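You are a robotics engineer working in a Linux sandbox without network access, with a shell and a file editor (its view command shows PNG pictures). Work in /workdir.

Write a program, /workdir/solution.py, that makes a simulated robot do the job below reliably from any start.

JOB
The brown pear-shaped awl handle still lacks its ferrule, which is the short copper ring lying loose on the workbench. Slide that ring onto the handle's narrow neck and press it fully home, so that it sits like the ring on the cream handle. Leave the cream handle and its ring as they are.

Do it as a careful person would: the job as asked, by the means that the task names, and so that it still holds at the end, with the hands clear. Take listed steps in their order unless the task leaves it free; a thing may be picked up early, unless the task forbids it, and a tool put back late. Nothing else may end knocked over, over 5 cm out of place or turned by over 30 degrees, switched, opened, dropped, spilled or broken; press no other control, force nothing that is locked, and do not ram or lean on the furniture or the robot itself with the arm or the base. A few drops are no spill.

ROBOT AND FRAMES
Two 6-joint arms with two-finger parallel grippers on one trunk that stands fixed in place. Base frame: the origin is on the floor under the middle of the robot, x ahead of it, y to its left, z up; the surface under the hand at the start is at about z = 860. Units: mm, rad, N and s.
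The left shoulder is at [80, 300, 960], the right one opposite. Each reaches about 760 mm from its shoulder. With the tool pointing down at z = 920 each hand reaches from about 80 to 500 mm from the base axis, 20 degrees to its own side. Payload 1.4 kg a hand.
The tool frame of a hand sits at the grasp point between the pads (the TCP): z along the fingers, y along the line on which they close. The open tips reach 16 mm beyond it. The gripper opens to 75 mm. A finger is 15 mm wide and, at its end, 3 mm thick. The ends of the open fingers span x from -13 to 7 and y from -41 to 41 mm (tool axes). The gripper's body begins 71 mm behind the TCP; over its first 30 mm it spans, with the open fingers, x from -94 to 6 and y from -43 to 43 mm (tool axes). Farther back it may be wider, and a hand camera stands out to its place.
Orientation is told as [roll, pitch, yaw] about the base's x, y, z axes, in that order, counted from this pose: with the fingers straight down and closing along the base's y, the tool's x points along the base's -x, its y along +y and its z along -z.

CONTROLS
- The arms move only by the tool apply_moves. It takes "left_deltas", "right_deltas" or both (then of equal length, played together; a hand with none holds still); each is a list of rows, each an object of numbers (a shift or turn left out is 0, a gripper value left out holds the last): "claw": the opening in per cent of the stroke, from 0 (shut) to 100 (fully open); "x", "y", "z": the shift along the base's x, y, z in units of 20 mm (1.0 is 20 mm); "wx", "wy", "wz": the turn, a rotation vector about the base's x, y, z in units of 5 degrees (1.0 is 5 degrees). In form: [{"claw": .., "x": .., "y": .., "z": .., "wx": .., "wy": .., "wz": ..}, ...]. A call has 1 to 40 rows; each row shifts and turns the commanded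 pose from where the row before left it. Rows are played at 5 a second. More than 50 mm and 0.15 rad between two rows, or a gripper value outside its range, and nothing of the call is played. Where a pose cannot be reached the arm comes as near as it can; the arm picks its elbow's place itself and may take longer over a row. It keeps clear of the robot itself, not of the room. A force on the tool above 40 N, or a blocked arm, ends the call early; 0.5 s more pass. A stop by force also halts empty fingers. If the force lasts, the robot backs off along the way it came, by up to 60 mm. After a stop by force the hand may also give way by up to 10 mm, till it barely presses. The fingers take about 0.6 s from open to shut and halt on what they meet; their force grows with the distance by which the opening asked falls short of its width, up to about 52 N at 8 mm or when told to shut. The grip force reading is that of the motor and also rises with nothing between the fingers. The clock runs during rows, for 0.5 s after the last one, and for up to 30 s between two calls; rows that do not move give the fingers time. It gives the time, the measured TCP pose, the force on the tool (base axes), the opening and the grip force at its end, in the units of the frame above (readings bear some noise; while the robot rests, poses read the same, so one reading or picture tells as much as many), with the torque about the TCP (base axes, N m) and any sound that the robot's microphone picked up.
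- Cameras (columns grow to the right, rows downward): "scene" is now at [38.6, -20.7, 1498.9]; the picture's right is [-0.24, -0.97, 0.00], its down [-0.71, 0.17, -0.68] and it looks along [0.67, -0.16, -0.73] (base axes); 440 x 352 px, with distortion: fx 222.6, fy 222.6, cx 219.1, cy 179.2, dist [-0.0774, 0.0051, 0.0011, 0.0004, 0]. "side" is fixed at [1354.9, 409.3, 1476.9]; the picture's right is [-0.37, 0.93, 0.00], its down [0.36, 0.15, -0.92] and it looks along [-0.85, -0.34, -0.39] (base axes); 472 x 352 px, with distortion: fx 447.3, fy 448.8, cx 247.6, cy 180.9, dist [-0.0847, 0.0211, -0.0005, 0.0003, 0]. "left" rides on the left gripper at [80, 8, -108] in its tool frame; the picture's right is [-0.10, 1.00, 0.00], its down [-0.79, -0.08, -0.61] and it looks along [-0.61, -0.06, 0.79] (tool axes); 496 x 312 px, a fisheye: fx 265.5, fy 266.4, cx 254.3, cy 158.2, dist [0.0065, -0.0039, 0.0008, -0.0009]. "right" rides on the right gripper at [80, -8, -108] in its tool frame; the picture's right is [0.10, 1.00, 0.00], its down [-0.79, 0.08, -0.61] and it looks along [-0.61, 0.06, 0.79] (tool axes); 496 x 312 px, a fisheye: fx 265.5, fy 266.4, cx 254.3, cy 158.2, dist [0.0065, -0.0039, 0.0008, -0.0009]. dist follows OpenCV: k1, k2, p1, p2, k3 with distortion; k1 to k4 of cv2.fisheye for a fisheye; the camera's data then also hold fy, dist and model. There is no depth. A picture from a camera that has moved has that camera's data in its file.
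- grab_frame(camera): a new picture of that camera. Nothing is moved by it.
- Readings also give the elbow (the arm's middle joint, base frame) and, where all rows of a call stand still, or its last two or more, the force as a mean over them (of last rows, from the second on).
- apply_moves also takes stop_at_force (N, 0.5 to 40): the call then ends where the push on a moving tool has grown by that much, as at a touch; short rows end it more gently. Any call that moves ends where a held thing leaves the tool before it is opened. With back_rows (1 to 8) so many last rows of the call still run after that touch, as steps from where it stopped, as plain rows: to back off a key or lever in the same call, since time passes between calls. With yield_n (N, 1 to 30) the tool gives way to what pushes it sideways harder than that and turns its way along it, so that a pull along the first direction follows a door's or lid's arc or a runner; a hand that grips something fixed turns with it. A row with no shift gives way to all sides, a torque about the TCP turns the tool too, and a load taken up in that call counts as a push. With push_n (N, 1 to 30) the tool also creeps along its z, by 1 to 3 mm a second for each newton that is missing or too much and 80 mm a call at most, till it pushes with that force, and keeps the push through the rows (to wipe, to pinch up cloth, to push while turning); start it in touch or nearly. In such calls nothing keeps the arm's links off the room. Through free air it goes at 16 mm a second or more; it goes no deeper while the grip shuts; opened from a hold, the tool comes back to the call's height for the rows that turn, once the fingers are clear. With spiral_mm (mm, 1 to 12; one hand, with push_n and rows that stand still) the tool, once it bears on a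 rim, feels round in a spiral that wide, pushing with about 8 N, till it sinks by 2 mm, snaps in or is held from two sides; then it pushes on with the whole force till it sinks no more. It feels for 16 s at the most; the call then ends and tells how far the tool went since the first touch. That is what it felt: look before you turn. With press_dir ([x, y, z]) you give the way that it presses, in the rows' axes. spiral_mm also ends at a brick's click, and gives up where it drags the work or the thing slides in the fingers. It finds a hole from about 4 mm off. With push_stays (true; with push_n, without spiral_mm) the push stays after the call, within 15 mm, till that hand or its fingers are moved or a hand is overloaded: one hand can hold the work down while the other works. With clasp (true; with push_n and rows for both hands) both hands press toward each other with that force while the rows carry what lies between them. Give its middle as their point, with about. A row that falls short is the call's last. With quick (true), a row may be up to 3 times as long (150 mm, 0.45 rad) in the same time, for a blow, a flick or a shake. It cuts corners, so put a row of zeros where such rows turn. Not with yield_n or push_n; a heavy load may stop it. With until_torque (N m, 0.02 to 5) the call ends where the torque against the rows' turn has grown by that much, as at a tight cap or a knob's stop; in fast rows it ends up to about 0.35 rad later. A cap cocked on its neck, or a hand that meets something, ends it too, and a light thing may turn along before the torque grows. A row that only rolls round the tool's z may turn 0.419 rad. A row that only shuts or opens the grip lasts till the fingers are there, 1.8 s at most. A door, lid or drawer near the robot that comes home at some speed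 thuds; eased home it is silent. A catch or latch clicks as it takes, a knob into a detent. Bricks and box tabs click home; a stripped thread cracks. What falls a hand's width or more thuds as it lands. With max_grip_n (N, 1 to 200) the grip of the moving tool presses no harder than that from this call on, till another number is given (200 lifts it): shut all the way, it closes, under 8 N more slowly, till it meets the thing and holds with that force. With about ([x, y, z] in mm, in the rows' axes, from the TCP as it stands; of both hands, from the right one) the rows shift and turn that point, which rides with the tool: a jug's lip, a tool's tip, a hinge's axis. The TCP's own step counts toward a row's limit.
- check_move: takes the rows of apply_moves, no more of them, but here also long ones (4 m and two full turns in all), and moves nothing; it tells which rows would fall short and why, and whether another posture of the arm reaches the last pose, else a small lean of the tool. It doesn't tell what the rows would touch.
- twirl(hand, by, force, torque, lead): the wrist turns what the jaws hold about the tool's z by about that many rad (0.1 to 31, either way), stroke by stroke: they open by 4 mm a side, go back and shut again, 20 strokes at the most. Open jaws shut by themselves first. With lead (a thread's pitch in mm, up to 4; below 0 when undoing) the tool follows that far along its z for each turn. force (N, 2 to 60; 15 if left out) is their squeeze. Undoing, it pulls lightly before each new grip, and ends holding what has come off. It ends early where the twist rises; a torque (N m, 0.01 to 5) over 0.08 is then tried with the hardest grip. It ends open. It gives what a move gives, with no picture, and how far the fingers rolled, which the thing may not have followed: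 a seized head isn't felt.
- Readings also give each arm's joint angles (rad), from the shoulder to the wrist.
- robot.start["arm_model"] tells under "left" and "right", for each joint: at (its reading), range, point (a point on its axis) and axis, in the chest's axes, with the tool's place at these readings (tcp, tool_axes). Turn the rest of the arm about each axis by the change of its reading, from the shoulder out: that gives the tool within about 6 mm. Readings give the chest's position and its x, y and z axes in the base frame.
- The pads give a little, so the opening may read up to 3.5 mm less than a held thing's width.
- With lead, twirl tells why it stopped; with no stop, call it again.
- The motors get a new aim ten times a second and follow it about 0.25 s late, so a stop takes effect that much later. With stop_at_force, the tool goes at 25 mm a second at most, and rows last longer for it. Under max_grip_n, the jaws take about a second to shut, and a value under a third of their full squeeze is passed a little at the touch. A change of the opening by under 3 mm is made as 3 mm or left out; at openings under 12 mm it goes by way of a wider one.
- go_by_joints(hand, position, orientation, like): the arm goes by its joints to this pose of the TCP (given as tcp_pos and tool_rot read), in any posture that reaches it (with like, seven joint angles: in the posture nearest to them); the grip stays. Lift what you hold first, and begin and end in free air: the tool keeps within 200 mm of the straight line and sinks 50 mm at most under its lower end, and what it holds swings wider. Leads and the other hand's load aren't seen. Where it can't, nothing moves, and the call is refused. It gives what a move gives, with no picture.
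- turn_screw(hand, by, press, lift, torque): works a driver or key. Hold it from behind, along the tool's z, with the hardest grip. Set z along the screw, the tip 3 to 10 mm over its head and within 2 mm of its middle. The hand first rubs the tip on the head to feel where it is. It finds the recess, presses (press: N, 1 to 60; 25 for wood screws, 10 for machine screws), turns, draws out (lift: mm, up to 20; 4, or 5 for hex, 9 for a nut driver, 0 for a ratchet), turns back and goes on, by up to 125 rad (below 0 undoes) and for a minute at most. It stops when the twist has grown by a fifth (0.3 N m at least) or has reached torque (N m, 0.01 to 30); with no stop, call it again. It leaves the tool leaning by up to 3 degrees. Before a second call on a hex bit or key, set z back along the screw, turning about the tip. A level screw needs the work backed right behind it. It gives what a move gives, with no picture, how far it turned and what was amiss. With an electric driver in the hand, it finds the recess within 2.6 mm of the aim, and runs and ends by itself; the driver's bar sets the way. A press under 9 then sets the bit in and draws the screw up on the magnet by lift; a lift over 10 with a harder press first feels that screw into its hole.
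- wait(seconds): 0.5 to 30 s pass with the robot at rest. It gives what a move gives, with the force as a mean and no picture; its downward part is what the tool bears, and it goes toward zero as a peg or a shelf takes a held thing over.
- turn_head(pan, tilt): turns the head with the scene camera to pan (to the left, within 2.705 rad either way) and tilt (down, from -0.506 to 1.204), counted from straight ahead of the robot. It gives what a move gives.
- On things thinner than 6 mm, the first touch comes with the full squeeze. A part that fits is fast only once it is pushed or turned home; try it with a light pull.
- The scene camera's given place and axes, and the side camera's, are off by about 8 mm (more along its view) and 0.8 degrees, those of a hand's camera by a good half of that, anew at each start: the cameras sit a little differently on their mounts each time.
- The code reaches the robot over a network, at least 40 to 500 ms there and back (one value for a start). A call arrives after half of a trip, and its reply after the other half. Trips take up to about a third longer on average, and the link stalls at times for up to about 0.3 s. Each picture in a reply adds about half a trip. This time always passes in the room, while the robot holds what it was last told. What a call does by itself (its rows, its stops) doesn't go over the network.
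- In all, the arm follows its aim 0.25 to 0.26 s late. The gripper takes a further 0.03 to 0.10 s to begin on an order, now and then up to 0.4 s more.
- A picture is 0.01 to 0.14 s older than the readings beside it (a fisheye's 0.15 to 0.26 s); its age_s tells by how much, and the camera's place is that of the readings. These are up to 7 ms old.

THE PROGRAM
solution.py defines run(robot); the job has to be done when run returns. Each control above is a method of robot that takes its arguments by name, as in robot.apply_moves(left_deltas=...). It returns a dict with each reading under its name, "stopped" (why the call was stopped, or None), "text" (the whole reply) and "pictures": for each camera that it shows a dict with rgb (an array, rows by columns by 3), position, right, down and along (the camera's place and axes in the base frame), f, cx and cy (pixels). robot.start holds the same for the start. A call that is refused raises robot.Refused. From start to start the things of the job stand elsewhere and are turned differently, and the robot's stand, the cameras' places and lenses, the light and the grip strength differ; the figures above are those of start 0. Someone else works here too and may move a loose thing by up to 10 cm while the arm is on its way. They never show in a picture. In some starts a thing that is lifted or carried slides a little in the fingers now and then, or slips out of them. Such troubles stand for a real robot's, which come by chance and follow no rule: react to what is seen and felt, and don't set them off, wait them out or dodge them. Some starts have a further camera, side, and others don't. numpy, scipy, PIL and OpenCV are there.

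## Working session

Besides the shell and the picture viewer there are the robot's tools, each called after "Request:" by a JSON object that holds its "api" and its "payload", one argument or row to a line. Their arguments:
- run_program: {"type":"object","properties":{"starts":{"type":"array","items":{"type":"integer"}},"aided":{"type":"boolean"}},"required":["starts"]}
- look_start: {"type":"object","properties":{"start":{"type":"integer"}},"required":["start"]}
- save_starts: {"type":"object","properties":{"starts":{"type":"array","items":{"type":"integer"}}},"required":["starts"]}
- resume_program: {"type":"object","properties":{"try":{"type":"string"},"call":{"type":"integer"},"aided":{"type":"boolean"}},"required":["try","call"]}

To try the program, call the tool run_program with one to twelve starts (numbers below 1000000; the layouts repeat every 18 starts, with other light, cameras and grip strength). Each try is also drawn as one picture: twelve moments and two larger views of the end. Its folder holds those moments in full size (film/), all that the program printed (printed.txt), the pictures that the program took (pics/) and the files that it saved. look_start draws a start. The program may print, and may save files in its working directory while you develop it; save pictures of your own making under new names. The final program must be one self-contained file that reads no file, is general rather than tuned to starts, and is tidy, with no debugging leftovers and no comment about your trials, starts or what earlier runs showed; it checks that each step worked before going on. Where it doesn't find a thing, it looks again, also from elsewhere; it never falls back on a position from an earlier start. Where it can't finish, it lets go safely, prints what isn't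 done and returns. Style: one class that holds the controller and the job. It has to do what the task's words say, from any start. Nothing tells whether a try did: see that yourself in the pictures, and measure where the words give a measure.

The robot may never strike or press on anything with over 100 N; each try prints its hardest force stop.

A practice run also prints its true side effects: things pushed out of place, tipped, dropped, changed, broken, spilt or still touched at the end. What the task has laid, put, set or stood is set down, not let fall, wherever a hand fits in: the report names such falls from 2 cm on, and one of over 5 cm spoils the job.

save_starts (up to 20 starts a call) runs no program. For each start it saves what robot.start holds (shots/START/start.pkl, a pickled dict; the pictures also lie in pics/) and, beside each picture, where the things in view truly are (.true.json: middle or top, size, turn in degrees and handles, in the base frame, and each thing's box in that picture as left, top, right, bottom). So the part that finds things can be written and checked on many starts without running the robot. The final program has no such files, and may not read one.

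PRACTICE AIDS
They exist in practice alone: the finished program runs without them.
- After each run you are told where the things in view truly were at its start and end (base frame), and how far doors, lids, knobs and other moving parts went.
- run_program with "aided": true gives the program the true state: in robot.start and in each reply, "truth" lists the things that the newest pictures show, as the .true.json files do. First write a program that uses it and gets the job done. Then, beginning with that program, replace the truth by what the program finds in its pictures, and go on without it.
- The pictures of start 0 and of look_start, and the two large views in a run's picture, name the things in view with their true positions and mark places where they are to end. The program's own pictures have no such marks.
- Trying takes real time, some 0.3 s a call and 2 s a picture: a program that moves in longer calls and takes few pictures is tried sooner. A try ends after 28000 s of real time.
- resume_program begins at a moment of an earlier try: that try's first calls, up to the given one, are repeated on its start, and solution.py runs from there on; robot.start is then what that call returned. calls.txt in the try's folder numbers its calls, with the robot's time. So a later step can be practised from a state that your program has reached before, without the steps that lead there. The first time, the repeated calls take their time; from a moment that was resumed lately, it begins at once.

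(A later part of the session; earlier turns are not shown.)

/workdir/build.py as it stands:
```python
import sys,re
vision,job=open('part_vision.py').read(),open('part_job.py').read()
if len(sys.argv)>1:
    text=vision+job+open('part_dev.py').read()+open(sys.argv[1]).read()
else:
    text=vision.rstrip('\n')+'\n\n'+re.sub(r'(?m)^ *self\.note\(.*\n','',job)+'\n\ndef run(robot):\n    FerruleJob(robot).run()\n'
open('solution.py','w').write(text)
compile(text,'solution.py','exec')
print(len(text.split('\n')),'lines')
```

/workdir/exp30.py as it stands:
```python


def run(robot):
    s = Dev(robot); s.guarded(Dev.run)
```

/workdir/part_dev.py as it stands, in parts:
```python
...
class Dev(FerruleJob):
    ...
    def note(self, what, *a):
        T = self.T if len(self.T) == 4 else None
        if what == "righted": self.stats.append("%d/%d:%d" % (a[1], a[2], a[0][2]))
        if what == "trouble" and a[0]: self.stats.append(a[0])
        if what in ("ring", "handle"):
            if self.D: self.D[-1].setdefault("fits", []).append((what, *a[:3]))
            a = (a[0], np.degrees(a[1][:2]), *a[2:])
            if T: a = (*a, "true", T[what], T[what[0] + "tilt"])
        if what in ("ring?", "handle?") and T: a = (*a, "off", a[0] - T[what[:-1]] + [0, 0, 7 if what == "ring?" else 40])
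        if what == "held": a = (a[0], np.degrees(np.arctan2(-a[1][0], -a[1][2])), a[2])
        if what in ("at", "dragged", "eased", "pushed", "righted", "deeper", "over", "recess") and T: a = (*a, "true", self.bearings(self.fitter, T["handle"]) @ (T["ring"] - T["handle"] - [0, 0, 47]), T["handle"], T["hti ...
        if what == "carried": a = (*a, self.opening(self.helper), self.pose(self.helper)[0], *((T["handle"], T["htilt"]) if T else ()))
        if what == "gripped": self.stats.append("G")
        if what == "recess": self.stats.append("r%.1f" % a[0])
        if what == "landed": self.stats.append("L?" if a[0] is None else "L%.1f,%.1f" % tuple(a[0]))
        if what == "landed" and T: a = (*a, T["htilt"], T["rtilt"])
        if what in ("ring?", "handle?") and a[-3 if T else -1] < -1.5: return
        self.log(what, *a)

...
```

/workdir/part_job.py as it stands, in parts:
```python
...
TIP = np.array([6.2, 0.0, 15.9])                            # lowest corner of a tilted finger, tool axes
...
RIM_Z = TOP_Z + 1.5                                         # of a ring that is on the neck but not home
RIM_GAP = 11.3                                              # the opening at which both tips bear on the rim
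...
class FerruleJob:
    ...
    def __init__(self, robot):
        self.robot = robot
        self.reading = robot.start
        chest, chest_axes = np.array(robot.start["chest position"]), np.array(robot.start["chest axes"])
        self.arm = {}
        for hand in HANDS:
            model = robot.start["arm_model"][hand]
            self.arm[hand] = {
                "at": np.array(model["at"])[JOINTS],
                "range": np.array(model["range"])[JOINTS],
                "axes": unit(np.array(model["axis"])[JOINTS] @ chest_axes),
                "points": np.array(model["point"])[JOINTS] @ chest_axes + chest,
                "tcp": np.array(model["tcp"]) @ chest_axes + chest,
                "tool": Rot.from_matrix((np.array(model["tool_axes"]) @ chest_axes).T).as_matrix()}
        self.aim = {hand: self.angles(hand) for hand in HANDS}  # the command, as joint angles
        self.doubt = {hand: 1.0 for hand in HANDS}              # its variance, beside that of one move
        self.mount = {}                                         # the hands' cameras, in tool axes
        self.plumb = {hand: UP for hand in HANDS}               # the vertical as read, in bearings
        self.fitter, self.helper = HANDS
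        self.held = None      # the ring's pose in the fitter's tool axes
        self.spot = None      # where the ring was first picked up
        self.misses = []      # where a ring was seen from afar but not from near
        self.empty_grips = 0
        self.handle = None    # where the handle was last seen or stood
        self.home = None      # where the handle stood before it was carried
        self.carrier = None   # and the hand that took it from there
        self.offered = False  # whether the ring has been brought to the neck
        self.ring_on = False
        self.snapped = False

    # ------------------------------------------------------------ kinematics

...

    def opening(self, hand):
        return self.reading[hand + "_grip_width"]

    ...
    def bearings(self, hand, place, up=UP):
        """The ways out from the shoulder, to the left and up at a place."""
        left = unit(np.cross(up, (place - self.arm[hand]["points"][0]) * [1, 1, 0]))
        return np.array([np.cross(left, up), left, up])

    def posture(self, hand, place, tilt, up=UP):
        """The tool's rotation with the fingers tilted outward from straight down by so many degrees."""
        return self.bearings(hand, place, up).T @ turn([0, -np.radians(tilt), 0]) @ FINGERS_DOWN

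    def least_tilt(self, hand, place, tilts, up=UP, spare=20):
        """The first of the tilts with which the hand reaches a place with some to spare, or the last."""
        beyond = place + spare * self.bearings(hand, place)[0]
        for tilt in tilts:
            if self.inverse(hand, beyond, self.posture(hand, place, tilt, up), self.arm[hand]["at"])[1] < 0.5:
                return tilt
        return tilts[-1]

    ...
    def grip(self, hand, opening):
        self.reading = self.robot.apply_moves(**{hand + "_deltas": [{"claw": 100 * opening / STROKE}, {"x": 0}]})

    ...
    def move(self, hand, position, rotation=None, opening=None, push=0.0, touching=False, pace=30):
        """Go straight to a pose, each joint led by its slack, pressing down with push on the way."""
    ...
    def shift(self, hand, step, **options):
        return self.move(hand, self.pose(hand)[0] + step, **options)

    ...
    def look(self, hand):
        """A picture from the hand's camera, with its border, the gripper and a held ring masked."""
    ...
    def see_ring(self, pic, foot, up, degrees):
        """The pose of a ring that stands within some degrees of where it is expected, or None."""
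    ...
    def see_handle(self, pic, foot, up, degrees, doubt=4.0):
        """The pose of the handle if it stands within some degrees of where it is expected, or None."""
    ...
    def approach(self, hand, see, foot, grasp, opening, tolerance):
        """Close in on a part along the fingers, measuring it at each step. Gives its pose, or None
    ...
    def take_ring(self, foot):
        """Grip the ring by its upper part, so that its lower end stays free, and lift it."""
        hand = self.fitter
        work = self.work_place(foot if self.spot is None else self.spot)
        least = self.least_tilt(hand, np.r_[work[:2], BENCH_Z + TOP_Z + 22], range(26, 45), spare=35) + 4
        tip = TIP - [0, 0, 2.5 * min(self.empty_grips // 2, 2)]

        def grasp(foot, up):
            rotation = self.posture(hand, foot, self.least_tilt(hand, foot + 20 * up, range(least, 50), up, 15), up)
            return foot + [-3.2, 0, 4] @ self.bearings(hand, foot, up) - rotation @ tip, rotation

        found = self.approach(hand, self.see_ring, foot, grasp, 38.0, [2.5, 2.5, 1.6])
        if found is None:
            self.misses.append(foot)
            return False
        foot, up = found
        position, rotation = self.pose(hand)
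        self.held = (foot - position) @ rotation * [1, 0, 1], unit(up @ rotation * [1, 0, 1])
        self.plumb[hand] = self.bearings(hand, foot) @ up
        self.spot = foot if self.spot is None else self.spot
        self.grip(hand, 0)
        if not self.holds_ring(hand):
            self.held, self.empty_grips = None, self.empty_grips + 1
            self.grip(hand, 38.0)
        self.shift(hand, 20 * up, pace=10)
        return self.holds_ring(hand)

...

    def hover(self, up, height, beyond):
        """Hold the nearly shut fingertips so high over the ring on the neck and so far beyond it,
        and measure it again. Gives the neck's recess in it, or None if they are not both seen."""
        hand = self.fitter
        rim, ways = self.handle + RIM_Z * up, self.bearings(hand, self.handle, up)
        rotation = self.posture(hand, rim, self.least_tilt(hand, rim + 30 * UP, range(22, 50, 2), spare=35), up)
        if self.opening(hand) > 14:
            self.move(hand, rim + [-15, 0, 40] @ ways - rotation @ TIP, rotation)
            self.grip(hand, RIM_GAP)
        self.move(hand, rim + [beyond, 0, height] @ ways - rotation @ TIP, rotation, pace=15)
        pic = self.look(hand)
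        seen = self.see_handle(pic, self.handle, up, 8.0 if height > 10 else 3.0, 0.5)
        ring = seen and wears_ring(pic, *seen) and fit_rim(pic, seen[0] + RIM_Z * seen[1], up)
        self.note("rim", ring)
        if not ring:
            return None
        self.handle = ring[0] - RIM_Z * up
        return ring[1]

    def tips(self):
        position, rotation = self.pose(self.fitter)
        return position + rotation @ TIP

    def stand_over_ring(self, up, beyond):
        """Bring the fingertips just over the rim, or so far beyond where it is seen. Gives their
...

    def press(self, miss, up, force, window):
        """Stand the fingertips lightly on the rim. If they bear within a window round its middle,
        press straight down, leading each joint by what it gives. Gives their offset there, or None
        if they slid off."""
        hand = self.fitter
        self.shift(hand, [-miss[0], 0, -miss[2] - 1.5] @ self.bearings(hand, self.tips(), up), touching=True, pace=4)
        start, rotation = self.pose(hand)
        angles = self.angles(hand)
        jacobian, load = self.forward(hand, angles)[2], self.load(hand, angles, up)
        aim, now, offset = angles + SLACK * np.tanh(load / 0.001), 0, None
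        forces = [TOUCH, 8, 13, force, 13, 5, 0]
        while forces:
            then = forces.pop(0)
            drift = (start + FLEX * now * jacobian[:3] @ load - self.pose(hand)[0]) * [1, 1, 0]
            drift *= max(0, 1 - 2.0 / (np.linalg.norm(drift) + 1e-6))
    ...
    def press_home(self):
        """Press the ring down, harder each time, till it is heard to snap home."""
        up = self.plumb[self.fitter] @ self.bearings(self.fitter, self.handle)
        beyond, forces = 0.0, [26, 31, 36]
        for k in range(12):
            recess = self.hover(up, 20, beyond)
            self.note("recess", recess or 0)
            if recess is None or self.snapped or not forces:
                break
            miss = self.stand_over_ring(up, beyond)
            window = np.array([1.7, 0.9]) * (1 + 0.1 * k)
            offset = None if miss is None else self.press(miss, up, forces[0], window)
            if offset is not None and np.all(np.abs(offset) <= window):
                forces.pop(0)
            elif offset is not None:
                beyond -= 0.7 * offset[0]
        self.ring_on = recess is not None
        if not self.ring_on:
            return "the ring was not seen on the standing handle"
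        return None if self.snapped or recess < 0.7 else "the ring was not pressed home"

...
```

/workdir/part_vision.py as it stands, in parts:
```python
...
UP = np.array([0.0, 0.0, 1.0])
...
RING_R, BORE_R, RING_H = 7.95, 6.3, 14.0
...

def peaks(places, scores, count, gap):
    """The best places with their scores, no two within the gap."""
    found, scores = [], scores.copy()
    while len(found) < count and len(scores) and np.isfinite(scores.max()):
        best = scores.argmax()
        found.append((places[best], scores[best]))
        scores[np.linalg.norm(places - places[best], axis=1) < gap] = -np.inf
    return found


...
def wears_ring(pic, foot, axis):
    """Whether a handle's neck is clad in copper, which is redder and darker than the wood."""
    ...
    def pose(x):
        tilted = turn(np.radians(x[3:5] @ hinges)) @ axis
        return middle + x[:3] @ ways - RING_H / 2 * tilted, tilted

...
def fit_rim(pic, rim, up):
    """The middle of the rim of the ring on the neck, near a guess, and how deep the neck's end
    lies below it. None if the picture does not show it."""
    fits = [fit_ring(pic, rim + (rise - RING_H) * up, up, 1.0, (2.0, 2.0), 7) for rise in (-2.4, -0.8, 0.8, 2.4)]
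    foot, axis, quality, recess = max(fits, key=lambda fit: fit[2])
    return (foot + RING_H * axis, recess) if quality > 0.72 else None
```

```bash
cd /workdir && grep -n "" runs/038_start301/log.txt | sed -n '60,125p' | grep -v "handle?" | cut -c1-200
```

```text
60:36    mv left [ 0.4 -0.9 -3.4] err [-0.1 -1.   3.1] [ 0.1 -0.3  0. ] r 623 z 880 w 37.9
61:37 ring [574.5 -82.  858.1] [-2.9  0.8] 0.95 0.35 true [552. -57. 867.] 0
62:37 gated 7.89 [568.6 -77.1 860.4]
63:37 miss [-0.2 -0.9 -3.6]
64:38    mv left [-0.1 -0.9 -3.6] err [0.4 0.5 3.7] [ 0.1 -0.2 -0. ] r 623 z 880 w 37.9
65:39 ring [573.4 -81.6 858.7] [-3.4  1. ] 0.95 0.35 true [552. -57. 867.] 0
66:39 ring [537.9 -59.3 871. ] [3.5 3.6] 0.89 0.06 true [552. -57. 867.] 0
67:39 gated 6.55 [568.5 -77.4 860.5]
68:39 miss [-0.5 -0.9 -3.6]
69:40    mv left [-0.3 -0.8 -3.6] err [0.1 1.1 4.4] [-0.   0.1  0.1] r 623 z 880 w 37.9
70:41 ring [572.1 -80.2 860.1] [-3.4  1.5] 0.95 0.44 true [552. -57. 867.] 0
71:41 miss [ 4.  -1.2 -5. ]
72:42    mv left [ 4.3 -1.1 -4.9] err [1.5 0.4 3.9] [-0.1 -0.5  0.1] r 628 z 879 w 37.9
73:43 ring [570.3 -79.  859.8] [-3.9  1.1] 0.95 0.24 true [552. -57. 867.] 0
74:43 miss [-4.  -0.6 -4. ]
75:44    mv left [-3.8 -0.5 -4.3] err [4.9 0.9 5.7] [-0.  -1.6  0.1] r 625 z 879 w 37.9
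76:45 ring [571.1 -79.  861.7] [-3.3  0.9] 0.94 0.15 true [552. -57. 867.] 0
77:45 ring [536.6 -57.8 871.7] [4.1 2.1] 0.92 0.1 true [552. -57. 867.] 0
78:45 miss [-4.5 -0.5 -3.5]
79:46    mv left [-4.3 -0.5 -3.8] err [2.6 0.1 2.8] [-0.  -0.9  0.2] r 626 z 881 w 37.9
80:47 ring [569.5 -78.1 860.9] [-3.7  1.2] 0.94 0.26 true [552. -57. 867.] 0
81:47 ring [539.4 -60.8 870. ] [3.2 3.3] 0.91 0.03 true [552. -57. 867.] 0
82:47 miss [-4.3 -0.4 -3.2]
83:48    mv left [-4.1 -0.3 -3.4] err [2.3 0.9 3.3] [-0.  -0.9 -0. ] r 625 z 880 w 37.9
84:49 ring [570.9 -78.4 860.5] [-4.5  1.7] 0.95 0.28 true [552. -57. 867.] 0
85:49 ring [540.5 -60.7 869.9] [3.3 3.4] 0.91 0.11 true [552. -57. 867.] 0
86:49 miss [-1.4 -0.5 -3.7]
87:50    mv left [-1.2 -0.4 -3.8] err [ 1.2 -0.1  4. ] [ 0.  -0.6  0. ] r 626 z 880 w 37.9
88:51 ring [571.6 -79.5 860.1] [-3.8  0.1] 0.95 0.33 true [552. -57. 867.] 0
89:51 ring [539.6 -60.4 870.4] [2.6 3.2] 0.9 0.07 true [552. -57. 867.] 0
90:51 miss [-0.1 -0.5 -4.4]
91:52    mv left [ 0.1 -0.4 -4.4] err [-0.3  0.3  4.2] [-0.2 -0.1 -0. ] r 627 z 879 w 37.9
92:53 ring [570.  -78.4 860. ] [-3.5  1.2] 0.95 0.23 true [552. -57. 867.] 0
93:53 ring [539.2 -60.3 870.4] [3.2 3.6] 0.91 0.07 true [552. -57. 867.] 0
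94:53 miss [-2.  -0.5 -4.2]
95:54    mv left [-1.7 -0.3 -4.3] err [1.8 0.9 5.2] [ 0.  -0.6  0. ] r 625 z 879 w 37.9
96:55 ring [573.5 -80.4 860. ] [-3.4  0.5] 0.95 0.27 true [552. -57. 867.] 0
97:55 ring [540.1 -60.4 871. ] [3.4 3.5] 0.9 0.06 true [552. -57. 867.] 0
98:55 miss [ 1.7 -0.6 -5.4]
99:56    mv left [-68.3  -1.9  73. ] err [-4.2 -0.1 -9.1]  r 558 z 957 w 37.9
100:56 == end take_ring False t 84.2
101:56 == end fetch_ring the ring was not picked up t 84.2
102:56 trouble the ring was not picked up
103:56 == locate_handle
104:56 == lay_ring_down
105:56 == end lay_ring_down None t 84.2
106:57    mv left [-16.5  -0.   41.2] err [-2.9  1.  -5. ]  r 538 z 990 w 37.9
107:58    mv left [-202.9  222.4   95. ] err [-1.2  0.4 -4.7] [-0.3  0.6  0.1] r 400 z 1080 w 74.9
108:58 == search
109:59    mv right [-25.7 139.5   2.2] err [0.2 3.7 0. ] [0.2 0.1 0.4] r 400 z 1080 w 74.9
115:60 == end search (array([684.3, -31.1, 860.1]), 'right') t 91.9
116:60 == end locate_handle None t 91.9
117:60 == fetch_ring
118:61    mv right [ -27.  -140.3    0. ] err [-0.6 -1.3  0.6] [-0.2  0.4 -0.5] r 400 z 1080 w 74.9
119:61 == search
120:62    mv left [ -24.1 -138.3    4.5] err [-2.  -1.8 -2.2] [-0.1  0.4 -0.5] r 400 z 1080 w 74.9
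121:63 ring? [558.3 -68.4 859.2] 0.44 0.93 1.06 off [  6.3 -11.4  -0.8]
122:63 ring? [ 482.6 -119.7  882.4] 0.09 0.71 -0.63 off [-69.4 -62.7  22.4]
123:63 ring? [404.1  37.4 900.2] 0.07 0.81 -0.72 off [-147.9   94.4   40.2]
124:63 ring? [ 416.  -161.9  895.1] 0.07 0.72 -0.81 off [-136.  -104.9   35.1]
125:64    mv left [-23.8 139.4   2.2] err [-0.8  1.4 -0.5] [0.1 0.5 0.6] r 400 z 1080 w 74.9
```

```bash
cd /workdir && python3 vd.py v1.png 70 2.6 038_start301:31 038_start301:33 038_start301:35 038_start301:39 038_start301:41 038_start301:47 038_start301:51 038_start301:55 && grep -n "" runs/038_start301/log.txt | sed -n '125,190p' | grep -v "handle?\|ring?" | cut -c1-200
```

```text
125:64    mv left [-23.8 139.4   2.2] err [-0.8  1.4 -0.5] [0.1 0.5 0.6] r 400 z 1080 w 74.9
130:66    mv left [ -82.2 -243.3    0.5] err [ 0.4 -0.7 -1.3] [-0.2  0.4 -0.4] r 400 z 1080 w 74.9
135:68    mv left [-82.5 242.3   1.3] err [-2.9  1.4 -0.9] [0.3 0.4 0.5] r 400 z 1080 w 74.9
136:68 == end search (array([566.1, -75.3, 857. ]), 'left') t 108.2
137:68 == search
138:69    mv right [-25.  138.7  -0.9] err [-0.8  0.6 -1.9] [-0.   0.4  0.3] r 400 z 1080 w 74.9
143:70 == end search (array([567.7, -41.9, 848.9]), 'right') t 110.4
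144:70 == take_ring
145:71    mv right [ 98.1  34.  -95.7] err [3.1 0.8 0.4] [ 0.1 -0.8 -0. ] r 498 z 982 w 37.9
146:72 ring [557.3 -49.6 861.1] [-0.4 -0.6] 0.97 1.62 true [552. -57. 867.] 0
147:72 miss [  47.6   -3.3 -101.5]
148:73    mv right [ 28.3  -3.  -66.3] err [-1. -1.  1.] [-0.1 -0.1 -0.3] r 530 z 916 w 37.9
149:74 ring [555.5 -53.6 862.8] [-0.6 -0.3] 0.97 1.75 true [552. -57. 867.] 0
150:74 miss [ 17.7  -1.5 -34.1]
151:75    mv right [ 11.1  -1.4 -22. ] err [-1.1 -0.7  0. ] [ 0.   0.2 -0.2] r 540 z 895 w 37.9
152:76 ring [554.8 -54.3 863.7] [-1.1 -0.2] 0.97 1.5 true [552. -57. 867.] 0
153:76 miss [  7.    0.4 -11.2]
154:77    mv right [  7.1   0.4 -11.1] err [0.4 1.2 0.8] [ 0.1 -0.1 -0. ] r 546 z 884 w 37.9
155:78 ring [553.4 -53.3 864. ] [-0.2  0.3] 0.96 1.54 true [552. -57. 867.] 0
156:78 miss [-1.1  0.4 -0.4]
157:80    mv right [-0.2  0.  20. ] err [-1.3  0.4 -3.3]  r 546 z 905 w 15.4
158:80 == end take_ring True t 124.7
159:80 == end fetch_ring None t 124.7
160:80 == fetch_handle
161:81    mv right [ -23.8 -123.8    3.1] err [-2.4 -1.  -3.7] [ 0.   0.6 -0.1] r 536 z 905 w 15.4
162:81 == take_handle
163:82    mv left [ 132.4 -254.3 -114.5] err [ 1.8 -0.2  3. ] [-0.3 -0.3 -0.3] r 589 z 964 w 74.9
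164:83 handle [675.1 -48.2 870.3] [ 2.  -1.9] 0.17 true [675. -44. 900.] 0
165:83 miss [123.7 -17.9 -35.7]
166:84    mv left [ 79.1 -19.9 -23. ] err [ 0.2 -0.1  0. ] [ 0.3 -0.2 -0. ] r 670 z 944 w 74.9
167:85 handle [672.2 -47.1 869.3] [ 1.8 -1.8] 0.2 true [675. -44. 900.] 0
168:85 miss [ 39.7  -0.3 -17.8]
169:86    mv left [ 24.5  -0.2 -13.3] err [-0.6  1.7  0.3] [-0.2  0.   0.2] r 694 z 931 w 74.9
170:87 handle [674.1 -45.7 868.6] [ 0.1 -0.8] 0.18 true [675. -44. 900.] 0
171:87 miss [15.5  0.4 -6.7]
172:88    mv left [15.3  0.5 -7.2] err [-0.3  0.7  0.6] [ 0.  -0.2 -0.1] r 709 z 924 w 74.9
173:89 handle [674.4 -44.8 868.4] [-0.4 -0.2] 0.19 true [675. -44. 900.] 0
174:89 miss [-0.6  0.3 -0.9]
175:90 gripped 19.2
176:90 == end take_handle (array([674.4, -44.8, 868.4]), array([ 0., -0.,  1.])) t 141.6
177:90 == carry_handle
178:91    mv left [ 0.  0. 10.] err [-0.9 -0.  -0.2] [0.  0.5 0.1] r 709 z 935 w 19.2
179:92 handle [673.3 -42.5 875.7] [-0.3 -2.2] 0.23 true [674. -43. 906.] 2
180:92 carried -59.08 19.2 [677.5 -47.5 934.8] [674. -43. 906.] 2
181:93    mv left [-41.6 -35.1   0.2] err [-0.6  1.5 -5.7] [0.1 0.7 0.2] r 667 z 935 w 19.2
182:94 handle [619.2 -50.4 870.3] [ 0.7 -2.7] 0.23 true [622. -48. 900.] 2
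183:94 carried -58.98 19.2 [624.3 -56.1 929.3] [622. -48. 900.] 2
184:95    mv left [-40.  -38.7   5.7] err [-0.6  0.1 -5.7] [0.  0.7 0.3] r 628 z 935 w 19.2
185:96 handle [564.5 -61.2 870.3] [ 0.6 -2.6] 0.25 true [566. -58. 900.] 2
186:96 carried -59.02 19.2 [569.4 -67.1 929.3] [566. -58. 900.] 2
187:97    mv left [-37.7 -39.7   5.7] err [-1.   0.4 -2.6] [-0.1  0.6 -0.1] r 591 z 935 w 19.2
188:98 handle [511.4 -70.6 873.2] [-0.8 -2.3] 0.24 true [512. -66. 903.] 2
189:98 carried -59.2 19.2 [515.  -76.3 932.4] [512. -66. 903.] 2
190:99    mv left [ 1.  -0.3 -9. ] err [0.4 0.3 4.9] [-0.  -0.6 -0.1] r 591 z 923 w 19.2
```

View /workdir/v1.png

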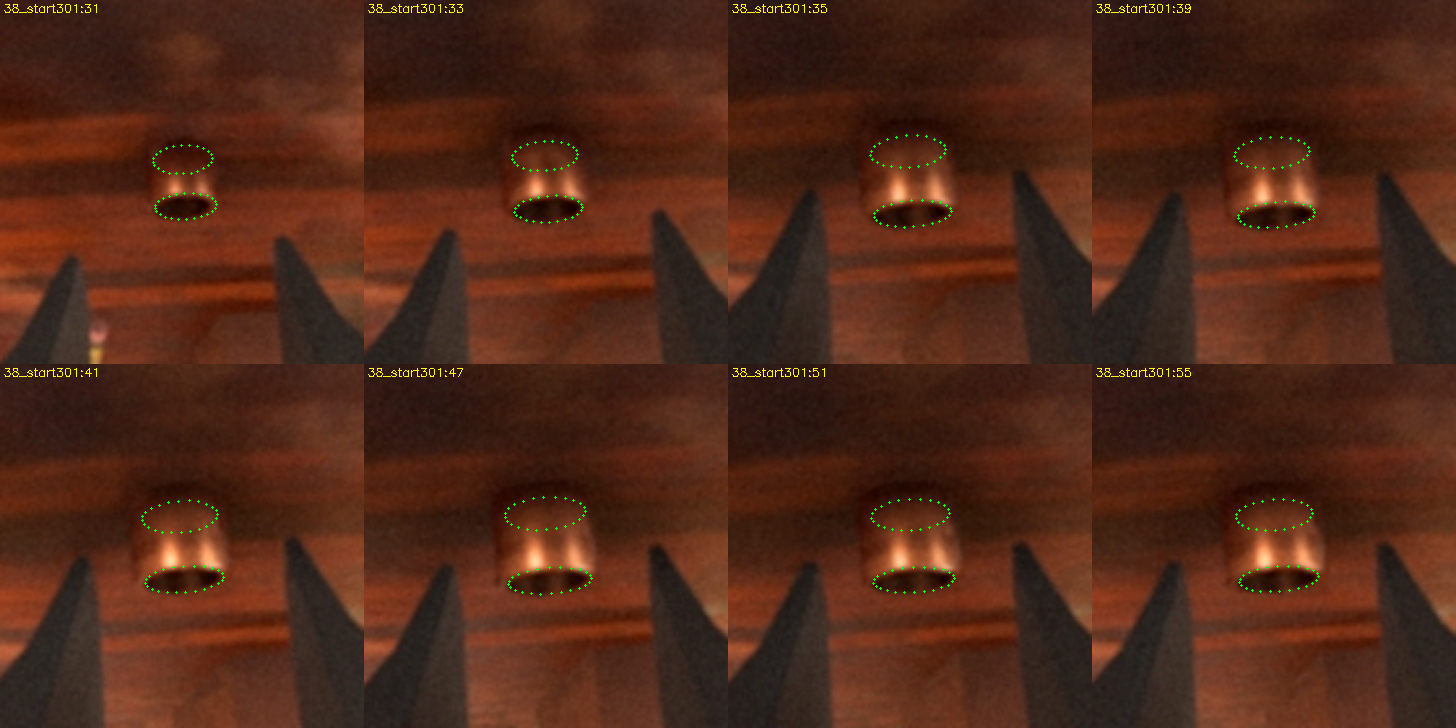

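```bash
cd /workdir && cp part_job.py part_job_v7.py && cp part_vision.py part_vision_v7.py && python3 - <<'EOF'
v=open('part_vision.py').read()
v=v.replace('''def peaks(places, scores, count, gap):''','''def level_with(pic, point, other, up):
    """The place on the line of sight to a point that is as high as another."""
    sight = point - pic["position"]
    return point + sight * ((other - point) @ up) / (sight @ up)


def peaks(places, scores, count, gap):''')
open('part_vision.py','w').write(v)
j=open('part_job.py').read()
def rep(a,b):
    global j
    assert j.count(a)==1,(j.count(a),a)
    j=j.replace(a,b)
rep('''        self.snapped = False

''','''        self.rims = []        # where its rim has been seen or felt there
        self.snapped = False

''')
rep('''        self.offered = False  # whether the ring has been brought to the neck
        self.ring_on = False
''','''        self.ring_on = False
        self.offered = False  # whether the ring has been brought to the neck
''')
rep('''    def opening(self, hand):
''','''    def tips(self, hand):
        position, rotation = self.pose(hand)
        return position + rotation @ TIP

    def opening(self, hand):
''')
rep('''    def tips(self):
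        position, rotation = self.pose(self.fitter)
        return position + rotation @ TIP

''','')
rep('''        tip = TIP - [0, 0, 2.5 * min(self.empty_grips // 2, 2)]
''','''        tip = TIP - [0, 0, 2.5 * min(self.empty_grips // 2, 2)]
        heights = []

        def see(pic, foot, up, degrees):
            """If the fingertips stay short of their goal they stand on the bench, which tells its height."""
            seen = self.see_ring(pic, foot, up, degrees)
            heights.append((self.tips(hand) - foot) @ up)
            if seen is None or len(heights) < 3 or not all(6.5 < height < 15 for height in heights[-3:]):
                return seen
            self.note("bench", heights[-3:])
            return level_with(pic, seen[0] + RING_H * up, self.tips(hand) + RING_H * up, up) - RING_H * up, seen[1]
''')
rep('''self.approach(hand, self.see_ring, foot, grasp''','''self.approach(hand, see, foot, grasp''')
a=j.index('    def hover(self, up, height, beyond):'); b=j.index('    def press(self, miss, up, force, window):')
j=j[:a]+'''    def hover(self, up, height):
        """Hold the nearly shut fingertips so high over the ring on the neck and measure it again.
        Gives the neck's recess in it, or None if they are not both seen."""
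        hand = self.fitter
        rim, ways = self.handle + RIM_Z * up, self.bearings(hand, self.handle, up)
        rotation = self.posture(hand, rim, self.least_tilt(hand, rim + 30 * UP, range(22, 50, 2), spare=35), up)
        if self.opening(hand) > 14:
            self.move(hand, rim + [-15, 0, 40] @ ways - rotation @ TIP, rotation)
            self.grip(hand, RIM_GAP)
        self.move(hand, rim + height * up - rotation @ TIP, rotation, pace=15)
        pic = self.look(hand)
        seen = self.see_handle(pic, self.handle, up, 8.0 if height > 10 else 3.0, 0.5)
        ring = seen and wears_ring(pic, *seen) and fit_rim(pic, seen[0] + RIM_Z * seen[1], up)
        self.note("rim", ring)
        if not ring:
            return None
        self.rims.append(ring[0])
        self.handle = level_with(pic, ring[0], np.mean(self.rims, 0), up) - RIM_Z * up
        return ring[1]

    def stand_over_ring(self, up):
        """Bring the fingertips just over the rim. Gives their offset from its middle, or None."""
        hand = self.fitter
        for height in (9, 4, 4, 4, 4, 4):
            if self.hover(up, height) is None:
                return None
            miss = self.bearings(hand, self.handle, up) @ (self.tips(hand) - self.handle) - RIM_Z * UP
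            self.note("over", miss)
            if miss[2] < 7 and abs(miss[0]) < 1.5 and abs(miss[1]) < 0.7:
                break
        return miss

    def offset_on_rim(self, up):
        """How far out and to the left of the rim's middle the fingertips bear on it, or None.
        As they touch it, their height tells its distance far better than its size does."""
        hand = self.fitter
        pic, tips = self.look(hand), self.tips(hand)
        ring = fit_rim(pic, tips, up)
        if ring is None:
            return None
        self.rims = 20 * [level_with(pic, ring[0], tips, up)]
        return self.bearings(hand, tips, up)[:2] @ (tips - self.rims[0])

'''+j[b:]
rep('''        self.shift(hand, [-miss[0], 0, -miss[2] - 1.5] @ self.bearings(hand, self.tips(), up), touching=True, pace=4)
''','''        ways = self.bearings(hand, self.handle, up)
        self.shift(hand, [-miss[0], 0, -miss[2] - 1.5] @ ways, touching=True, pace=4)
''')
a=j.index('        beyond, forces = 0.0, [26, 31, 36]'); b=j.index('        self.ring_on = recess is not None')
j=j[:a]+'''        self.rims, forces = [], [26, 31, 36]
        for k in range(12):
            recess = self.hover(up, 20)
            self.note("recess", recess or 0)
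            if recess is None or self.snapped or not forces:
                break
            miss = self.stand_over_ring(up)
            window = np.array([2.0, 0.9]) * (1 + 0.1 * k)
            offset = None if miss is None else self.press(miss, up, forces[0], window)
            if offset is None:
                self.rims = []
            elif np.all(np.abs(offset) <= window):
                forces.pop(0)
'''+j[b:]
open('part_job.py','w').write(j)
d=open('part_dev.py').read()
d=d.replace('''        if what == "gripped": self''','''        if what == "bench": self.stats.append("BENCH")
        if what == "gripped": self''')
open('part_dev.py','w').write(d)
EOF
python3 build.py exp30.py
```

```text
1386 lines
```

Request:
{"api": "run_program", "payload": {
  "starts": [300,301,306],
  "aided": true
}}

```text
start 300: the program ran to its end; ended at 327 s after 208 calls; force stops 0; side effects: none; picture: runs/039_start300/film.png
truly, at the start (base frame, mm): walnut awl handle middle [566.0, 60.0, 900.0], turned 26.0 degrees; copper ferrule middle [480.0, -200.0, 867.0], turned -90.0 degrees; speed dial middle [632.0, 394.0, 967.0], turned to 0.0 degrees (shut 0.0, open 270.0); sliding caliper middle [664.0, -380.0, 863.0], turned 90.0 degrees; lathe switch middle [637.0, 442.0, 965.0], turned to -16.0 degrees (shut -16.0, open 16.0); caliper slider middle [656.0, -441.0, 864.0], slid to -0.0 (shut 0.0, open 120.0); pencil middle [700.0, -230.0, 864.0], turned -5.0 degrees; half-inch copper pipe middle [715.0, -395.0, 868.0], turned -89.0 degrees; cherry blank middle [705.0, -155.0, 880.0], turned -3.0 degrees; maple blank middle [700.0, -80.0, 880.0], turned 2.0 degrees; steel awl shaft middle [769.0, -370.0, 862.0], turned 0.0 degrees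; clump of shavings before the tailstock middle [658.0, 578.0, 869.0], turned -90.0 degrees; spindle gouge middle [811.0, 137.0, 877.0], turned -1.0 degrees; steel awl shaft middle [820.0, -370.0, 862.0], turned -175.0 degrees; roughing gouge middle [811.0, 205.0, 877.0], turned 2.0 degrees
truly, at the end (base frame, mm): walnut awl handle middle [566.0, 57.0, 900.0], turned 29.0 degrees; speed dial middle [632.0, 394.0, 967.0], turned to 0.0 degrees (shut 0.0, open 270.0); lathe switch middle [637.0, 442.0, 965.0], turned to -16.0 degrees (shut -16.0, open 16.0); copper ferrule middle [566.0, 57.0, 933.0], turned -70.0 degrees; sliding caliper middle [664.0, -380.0, 863.0], turned 90.0 degrees; pencil middle [700.0, -230.0, 864.0], turned -5.0 degrees; caliper slider middle [656.0, -441.0, 864.0], slid to -0.0 (shut 0.0, open 120.0); cherry blank middle [705.0, -155.0, 880.0], turned -3.0 degrees; half-inch copper pipe middle [715.0, -395.0, 868.0], turned -89.0 degrees; maple blank middle [700.0, -80.0, 880.0], turned 2.0 degrees; tailstock screw handwheel middle [749.0, 510.0, 1129.0], turned to -0.0 degrees (shut 0.0, open 360.0); steel awl shaft middle [769.0, -370.0, 862.0], turned 0.0 degrees; spindle gouge middle [811.0, 137.0, 877.0], turned -1.0 degrees; clump of shavings before the tailstock middle [658.0, 578.0, 869.0], turned -90.0 degrees; roughing gouge middle [811.0, 205.0, 877.0], turned 2.0 degrees; steel awl shaft middle [820.0, -370.0, 862.0], turned -175.0 degrees
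truly, parts that move: speed dial turns from 0 (shut) to 270 (open) degrees: 0 at the start, 0 to 0 on the way, 0 at the end; lathe switch turns from -16 (shut) to 16 (open) degrees: -16 at the start, -16 to -16 on the way, -16 at the end; caliper slider slides from 0 (shut) to 120 (open) mm: -0 at the start, -0 to -0 on the way, -0 at the end; tailstock screw handwheel turns from 0 (shut) to 360 (open) degrees: -0 at the start, -0 to -0 on the way, -0 at the end; tailstock slides from 0 (shut) to 200 (open) mm: 0 at the start, 0 to 0 on the way, 0 at the end
The ring is pressed home.
G 8/4:-2 9/6:0 7/3:2 10/4:0 6/5:2 8/8:0 8/4:-9 r1.0 L-2.4,1.0 r1.3 L0.5,-0.0 r1.3 G

start 301: the program ran to its end; ended at 873 s after 606 calls; force stops 0; side effects: none; picture: runs/039_start301/film.png
truly, at the start (base frame, mm): walnut awl handle middle [675.0, -44.0, 900.0], turned 58.0 degrees; caliper slider middle [505.0, -351.0, 864.0], slid to -0.0 (shut 0.0, open 120.0); sliding caliper middle [554.0, -314.0, 863.0], turned 45.0 degrees; half-inch copper pipe middle [580.0, -361.0, 868.0], turned -134.0 degrees; steel awl shaft middle [636.0, -381.0, 862.0], turned -45.0 degrees; copper ferrule middle [552.0, -57.0, 867.0], turned -135.0 degrees; pencil middle [686.0, -233.0, 864.0], turned -50.0 degrees; steel awl shaft middle [672.0, -417.0, 862.0], turned 140.0 degrees; paint brush middle [583.0, -548.0, 868.0], turned -45.0 degrees; cherry blank middle [742.0, -184.0, 880.0], turned -48.0 degrees; wooden mallet middle [781.0, -477.0, 890.0], turned -135.0 degrees; maple blank middle [792.0, -127.0, 880.0], turned -43.0 degrees
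truly, at the end (base frame, mm): walnut awl handle middle [677.0, -46.0, 900.0], turned 44.0 degrees; caliper slider middle [505.0, -351.0, 864.0], slid to -0.0 (shut 0.0, open 120.0); sliding caliper middle [554.0, -314.0, 863.0], turned 45.0 degrees; half-inch copper pipe middle [580.0, -361.0, 868.0], turned -134.0 degrees; steel awl shaft middle [636.0, -381.0, 862.0], turned -45.0 degrees; pencil middle [686.0, -233.0, 864.0], turned -50.0 degrees; steel awl shaft middle [672.0, -417.0, 862.0], turned 140.0 degrees; copper ferrule middle [677.0, -46.0, 933.0], turned -157.0 degrees; cherry blank middle [742.0, -184.0, 880.0], turned -48.0 degrees; paint brush middle [583.0, -548.0, 868.0], turned -45.0 degrees; wooden mallet middle [781.0, -477.0, 890.0], turned -135.0 degrees; copper ferrule middle [849.0, -297.0, 933.0], turned -135.0 degrees; maple blank middle [792.0, -127.0, 880.0], turned -43.0 degrees; maple awl handle middle [849.0, -297.0, 900.0], turned -135.0 degrees
truly, parts that move: caliper slider slides from 0 (shut) to 120 (open) mm: -0 at the start, -0 to -0 on the way, -0 at the end
The ring is pressed home.
G the handle was not brought within reach the handle was not brought within reach G 8/4:-5 9/6:-1 7/3:0 10/4:-1 6/5:-1 8/8:-1 8/4:0 9/6:-1 7/3:0 10/4:0 6/5:0 8/8:-8 r2.1 L1.2,-0.3 STOP(press_home@576) r1.0 G

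start 306: the program ran to its end; ended at 177 s after 126 calls; force stops 0; side effects: none; picture: runs/039_start306/film.png
truly, at the start (base frame, mm): walnut awl handle middle [479.0, 62.0, 900.0], turned 128.0 degrees; copper ferrule middle [530.0, -150.0, 867.0], turned -90.0 degrees; sliding caliper middle [714.0, -330.0, 863.0], turned 90.0 degrees; caliper slider middle [706.0, -391.0, 864.0], slid to -0.0 (shut 0.0, open 120.0); speed dial middle [682.0, 444.0, 967.0], turned to 0.0 degrees (shut 0.0, open 270.0); lathe switch middle [687.0, 492.0, 965.0], turned to -16.0 degrees (shut -16.0, open 16.0); pencil middle [750.0, -180.0, 864.0], turned -5.0 degrees; half-inch copper pipe middle [765.0, -345.0, 868.0], turned -89.0 degrees; cherry blank middle [755.0, -105.0, 880.0], turned -3.0 degrees; steel awl shaft middle [819.0, -320.0, 862.0], turned 0.0 degrees; maple blank middle [750.0, -30.0, 880.0], turned 2.0 degrees; spindle gouge middle [861.0, 187.0, 877.0], turned -1.0 degrees
truly, at the end (base frame, mm): walnut awl handle middle [481.0, 59.0, 900.0], turned 126.0 degrees; copper ferrule middle [481.0, 59.0, 933.0], turned -75.0 degrees; speed dial middle [682.0, 444.0, 967.0], turned to 0.0 degrees (shut 0.0, open 270.0); lathe switch middle [687.0, 492.0, 965.0], turned to -16.0 degrees (shut -16.0, open 16.0); sliding caliper middle [714.0, -330.0, 863.0], turned 90.0 degrees; caliper slider middle [706.0, -391.0, 864.0], slid to -0.0 (shut 0.0, open 120.0); pencil middle [750.0, -180.0, 864.0], turned -5.0 degrees; half-inch copper pipe middle [765.0, -345.0, 868.0], turned -89.0 degrees; cherry blank middle [755.0, -105.0, 880.0], turned -3.0 degrees; steel awl shaft middle [819.0, -320.0, 862.0], turned 0.0 degrees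; spindle gouge middle [861.0, 187.0, 877.0], turned -1.0 degrees; maple blank middle [750.0, -30.0, 880.0], turned 2.0 degrees; tailstock screw handwheel middle [799.0, 560.0, 1129.0], turned to -0.0 degrees (shut 0.0, open 360.0)
truly, parts that move: caliper slider slides from 0 (shut) to 120 (open) mm: -0 at the start, -0 to -0 on the way, -0 at the end; speed dial turns from 0 (shut) to 270 (open) degrees: 0 at the start, 0 to 0 on the way, 0 at the end; lathe switch turns from -16 (shut) to 16 (open) degrees: -16 at the start, -16 to -16 on the way, -16 at the end; tailstock screw handwheel turns from 0 (shut) to 360 (open) degrees: -0 at the start, -0 to -0 on the way, -0 at the end
The ring is pressed home.
G 8/4:-10 r2.0 L-1.1,0.0 r0.9 G
```

```bash
cd /workdir && sed -n '/== take_ring/,/== end put_ring_on/p' runs/039_start300/log.txt | grep -v " mv \|handle?\|ring?\| at \|eased\|pushed\|carried\|lowered" | cut -c1-170 | head -120
```

```text
19 == take_ring
21 ring [ 482.1 -194.7  858.1] [-0.2  0.5] 0.96 1.15 true [ 480. -200.  867.] 0
21 miss [  67.7    0.5 -112.7]
23 ring [ 482.5 -197.4  858.3] [ 1.2 -0.4] 0.96 1.01 true [ 480. -200.  867.] 0
23 miss [ 24.2  -4.  -39.1]
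25 ring [ 482.9 -199.7  859. ] [ 1.6 -0.3] 0.97 1.02 true [ 480. -200.  867.] 0
25 miss [  9.1  -1.7 -12.9]
27 ring [ 491.6 -198.8  854.6] [ 0.7 -0.7] 0.97 0.9 true [ 480. -200.  867.] 0
27 gated 9.63 [ 483.2 -200.7  859. ]
27 miss [ 0.4 -0.4  0.7]
29 == end take_ring True t 40.8
29 == end fetch_ring None t 40.8
29 == fetch_handle
30 == take_handle
32 handle [564.1  53.2 881.1] [-2.   0.3] 0.3 true [566.  60. 900.] 0
32 miss [ 97.9  -1.2 -67.6]
34 handle [562.2  54.2 876.9] [ 0.3 -0.7] 0.26 true [566.  60. 900.] 0
34 miss [ 35.7  -0.2 -27.4]
36 handle [562.7  54.7 875. ] [ 1.2 -1.3] 0.25 true [566.  60. 900.] 0
36 miss [14.9 -0.3 -9.9]
38 handle [562.   54.7 874.1] [ 0.2 -1. ] 0.25 true [566.  60. 900.] 0
38 miss [ 0.6 -0.4 -0.6]
39 gripped 19.2
39 == end take_handle (array([562. ,  54.7, 874.1]), array([-0., -0.,  1.])) t 56.0
39 == carry_handle
41 handle [561.7  54.3 881.3] [-0.4  0.1] 0.25 true [566.  60. 906.] 1
43 handle [547.1   2.8 883. ] [ 0.4 -0.8] 0.23 true [551.  11. 909.] 1
45 handle [528.5 -47.7 882.9] [ 0.5 -0.4] 0.22 true [535. -39. 908.] 1
47 handle [514.3 -98.2 883.4] [-0.  -0.4] 0.28 true [521. -89. 909.] 1
49 handle [ 499.3 -148.6  883.9] [ 0.  -0.6] 0.26 true [ 507. -139.  908.] 0
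51 handle [ 484.7 -202.   884.4] [-0.7  0.2] 0.23 true [ 491. -191.  908.] 0
57 handle [ 487.4 -205.2  882.6] [ 0.  -0.9] 0.27 true [ 494. -195.  900.] 0
57 == end carry_handle True t 85.3
59 == end fetch_handle None t 91.8
59 == put_ring_on
62 held [ 5.  -0.5 20.7] 30.47 0.97
62 handle [ 488.5 -190.5  863. ] [ 1.1 -0.6] 0.35 true [ 494. -195.  900.] 0
64 held [ 5.3 -0.6 20.8] 30.84 0.98
64 handle [ 489.6 -191.7  862.6] [ 1.  -0.8] 0.36 true [ 494. -195.  900.] 0
66 held [ 5.3 -0.7 20.8] 31.21 0.98
66 handle [ 491.5 -193.7  862.1] [ 1.  -0.9] 0.36 true [ 494. -195.  900.] 0
68 held [ 5.7 -0.5 20.7] 34.02 0.98
68 handle [ 491.9 -195.   861.9] [ 0.8 -0.6] 0.37 true [ 494. -195.  900.] 0
68 righting [-0.   0.9 -0.1]
70 held [ 5.7 -0.6 20.7] 33.79 0.98
70 handle [ 491.6 -195.2  861.7] [ 1.  -0.5] 0.36 true [ 494. -195.  900.] 0
72 dragged [ 4.1 -0.5 -0.7] true [-9.2  0.2  6. ] [ 494. -195.  900.] 0 10
76 held [ 5.4 -1.1 20.8] 31.55 0.97
76 handle [ 491.3 -193.5  861.9] [-0.2 -0.6] 0.34 true [ 494. -195.  900.] 1
76 righted [ 4.2 -0.8 -2.2] 8 4 true [0.2 1.  0. ] [ 494. -195.  900.] 1 1
76 farther 7.52
79 held [ 5.8 -0.5 20.7] 34.28 0.98
79 handle [ 491.6 -195.1  862.3] [ 0.9 -0.4] 0.36 true [ 494. -195.  900.] 0
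81 held [ 5.8 -0.7 20.7] 34.28 0.98
81 handle [ 491.4 -193.2  861.5] [ 0.9 -0.4] 0.36 true [ 494. -195.  900.] 0
83 held [ 5.9 -0.3 20.7] 34.77 0.97
83 handle [ 492.  -193.4  862.2] [ 0.8 -0.4] 0.35 true [ 494. -195.  900.] 0
85 dragged [ 6.6 -0.1 -0.2] true [-3.9  0.9  6. ] [ 494. -195.  900.] 0 12
89 held [ 5.5 -0.9 20.8] 31.84 0.97
89 handle [ 491.1 -192.6  863. ] [3.5 0. ] 0.36 true [ 497. -194.  901.] 4
89 righted [-0.1 -0.4 -0.5] 9 6 true [ 2.2  0.5 -1. ] [ 497. -194.  901.] 4 1
89 farther 10.01
92 held [ 5.9 -0.3 20.7] 34.85 0.97
92 handle [ 492.4 -193.5  861.9] [ 0.9 -0.5] 0.36 true [ 494. -195.  900.] 0
94 held [ 5.7 -0.7 20.7] 34.13 0.97
94 handle [ 492.5 -195.   861.7] [ 0.9 -0.5] 0.36 true [ 494. -195.  900.] 0
96 dragged [7.5 1.4 3.8] true [-0.5  2.2  3. ] [ 494. -195.  900.] 0 10
100 held [ 5.4 -0.8 20.8] 31.54 0.97
100 handle [ 492.9 -194.6  862.6] [ 3.8 -0.2] 0.36 true [ 498. -194.  901.] 5
100 righted [-0.9  0.8  2.4] 7 3 true [4.6 2.  0. ] [ 498. -194.  901.] 5 1
100 farther 7.61
103 held [ 5.8 -0.5 20.7] 34.14 0.98
103 handle [ 493.1 -195.1  862. ] [ 0.9 -0.5] 0.35 true [ 495. -195.  900.] 0
105 held [ 5.9 -0.5 20.7] 34.77 0.96
105 handle [ 492.7 -194.4  862.1] [ 0.9 -0.3] 0.36 true [ 495. -195.  900.] 0
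107 dragged [ 6.1 -0.4 -0.8] true [-3.9  0.9  5. ] [ 495. -195.  900.] 0 13
111 held [ 5.5 -0.9 20.8] 32.1 0.97
111 handle [ 492.6 -192.4  863.2] [ 3.8 -0.2] 0.36 true [ 499. -194.  901.] 5
111 righted [-0.  -0.4 -0.5] 10 4 true [ 2.2  0.5 -1. ] [ 499. -194.  901.] 5 1
111 farther 10.09
114 held [ 5.9 -0.2 20.7] 34.76 0.97
114 handle [ 494.5 -194.8  861.8] [ 0.9 -0.4] 0.34 true [ 496. -194.  900.] 0
116 held [ 5.7 -0.7 20.7] 33.95 0.98
116 handle [ 493.7 -193.9  861.7] [ 0.9 -0.5] 0.35 true [ 496. -194.  900.] 0
118 dragged [ 9.2 -0.4  4.6] true [-1.   0.2  3. ] [ 496. -194.  900.] 0 10
122 held [ 5.4 -0.7 20.8] 31.59 0.98
122 handle [ 493.6 -192.8  861.1] [ 0.3 -0.8] 0.34 true [ 496. -194.  900.] 0
122 righted [7.7 0.1 2.7] 6 5 true [11.4  0.3  0. ] [ 496. -194.  900.] 0 2
122 farther 7.14
125 held [ 5.7 -0.4 20.7] 33.76 0.98
125 handle [ 493.6 -194.   861.9] [ 0.9 -0.6] 0.36 true [ 496. -194.  900.] 0
127 held [ 5.8 -0.8 20.7] 34.29 0.98
127 handle [ 493.5 -193.6  862.1] [ 0.9 -0.5] 0.35 true [ 496. -194.  900.] 0
129 dragged [ 8.6  0.1 -0.5] true [-4.1 -0.   5. ] [ 496. -194.  900.] 0 11
133 held [ 5.4 -0.9 20.8] 31.83 0.97
133 handle [ 493.2 -192.2  863.1] [ 3.5 -0.1] 0.35 true [ 499. -193.  901.] 4
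133 righted [ 0.  -0.4 -0.4] 8 8 true [ 2.2  0.5 -1. ] [ 499. -193.  901.] 4 1
133 farther 9.56
136 held [ 5.9 -0.4 20.7] 34.43 0.98
136 handle [ 494.1 -194.2  862. ] [ 0.9 -0.5] 0.35 true [ 496. -194.  900.] 0
138 held [ 5.8 -0.4 20.7] 34.22 0.98
138 handle [ 494.  -194.1  861.8] [ 0.9 -0.5] 0.37 true [ 496. -194.  900.] 0
140 dragged [5.3 0.8 2.1] true [-2.9  0.7  2. ] [ 496. -194.  900.] 0 11
144 held [ 5.2 -1.1 20.8] 30.93 0.97
144 handle [ 494.2 -193.4  862.2] [ 0.8 -0.3] 0.36 true [ 497. -194.  900.] 1
144 righted [-3.4 -0.5 -9.7] 8 4 true [  0.2   1.  -11. ] [ 497. -194.  900.] 1 2
147 == end put_ring_on None t 227.3
```

```bash
cd /workdir && grep "==\|trouble\|STOP\|gripped\|bench\|gated" runs/039_start301/log.txt | grep -v "lay_ring" | cut -c1-150 | head -100
```

```text
12 == locate_handle
12 == search
19 == end search (array([675.7, -49.3, 866.8]), 'left') t 29.7
19 == end locate_handle None t 29.7
19 == fetch_ring
19 == search
21 == end search (array([561.4, -45.7, 856.6]), 'right') t 31.9
22 == search
24 == end search (array([547.6, -56.8, 871. ]), 'left') t 37.4
24 == take_ring
28 gated 12.87 [560.3 -70.1 862.8]
30 gated 17.69 [560.9 -70.6 863.5]
32 gated 17.62 [562.2 -69.2 863.3]
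34 gated 16.55 [562.9 -68.6 863.2]
36 == end take_ring True t 56.6
36 == end fetch_ring None t 56.6
36 == fetch_handle
37 == take_handle
48 gripped 19.2
48 == end take_handle (array([675.7, -45. , 866.7]), array([-0.,  0.,  1.])) t 75.1
48 == carry_handle
57 == end carry_handle False t 88.3
57 == take_handle
86 == end take_handle None t 124.8
86 == search
89 == end search (array([647.8, -27.7, 857.2]), 'right') t 129.4
89 == take_handle
118 == end take_handle None t 166.5
118 == search
121 == end search (array([646.7, -28.7, 857.5]), 'right') t 171.0
121 == take_handle
150 == end take_handle None t 208.7
150 == search
153 == end search (array([646.1, -28.7, 858. ]), 'right') t 213.0
153 == take_handle
182 == end take_handle None t 250.4
182 == search
185 == end search (array([648.3, -28. , 856.5]), 'right') t 254.8
185 == take_handle
214 == end take_handle None t 292.6
214 == search
217 == end search (array([646.3, -28.8, 858.2]), 'right') t 297.0
218 == end fetch_handle the handle was not brought within reach t 299.8
218 trouble the handle was not brought within reach
218 == locate_handle
219 == search
223 == end search (array([635.7, -36.6, 861.5]), 'right') t 308.1
223 == end locate_handle None t 308.1
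223 == fetch_ring
223 == end fetch_ring None t 308.1
223 == fetch_handle
224 == take_handle
227 == end take_handle None t 315.4
227 == search
234 == end search (array([ 703.1, -509.4,  861.6]), 'right') t 322.4
234 == take_handle
237 == end take_handle None t 325.3
237 == search
241 == end search (array([639.8, -32.4, 858.1]), 'right') t 330.0
241 == take_handle
244 == end take_handle None t 335.4
244 == search
251 == end search (None, None) t 342.2
252 == end fetch_handle the handle was not brought within reach t 343.2
252 trouble the handle was not brought within reach
252 == locate_handle
253 == search
260 == end search (array([ 711.5, -511.7,  855.9]), 'right') t 350.6
260 == end locate_handle None t 350.6
260 == fetch_ring
261 == end fetch_ring None t 351.6
261 == fetch_handle
262 == take_handle
267 == end take_handle None t 359.4
267 == search
269 == end search (array([646.8, -27.5, 857.7]), 'right') t 361.2
269 == take_handle
298 == end take_handle None t 398.8
298 == search
301 == end search (array([646.8, -28.7, 857.5]), 'right') t 403.0
301 == take_handle
330 == end take_handle None t 440.5
330 == search
333 == end search (array([647.2, -28.1, 857.1]), 'right') t 444.9
333 == take_handle
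362 == end take_handle None t 483.8
362 == search
365 == end search (array([647.4, -28.3, 857.3]), 'right') t 488.1
365 == take_handle
392 gripped 19.4
392 == end take_handle (array([637. , -39. , 866.2]), array([-0.,  0.,  1.])) t 523.2
392 == carry_handle
406 == end carry_handle True t 545.0
408 == end fetch_handle None t 550.3
408 == put_ring_on
560 == end put_ring_on None t 795.6
560 == press_home
576 STOP stopped in row 7 (left hand): the arm was blocked (hand on something outside); the commanded pose is now the measured one ['heard: snap'] {'h
579 == end press_home None t 825.4
579 trouble None
```

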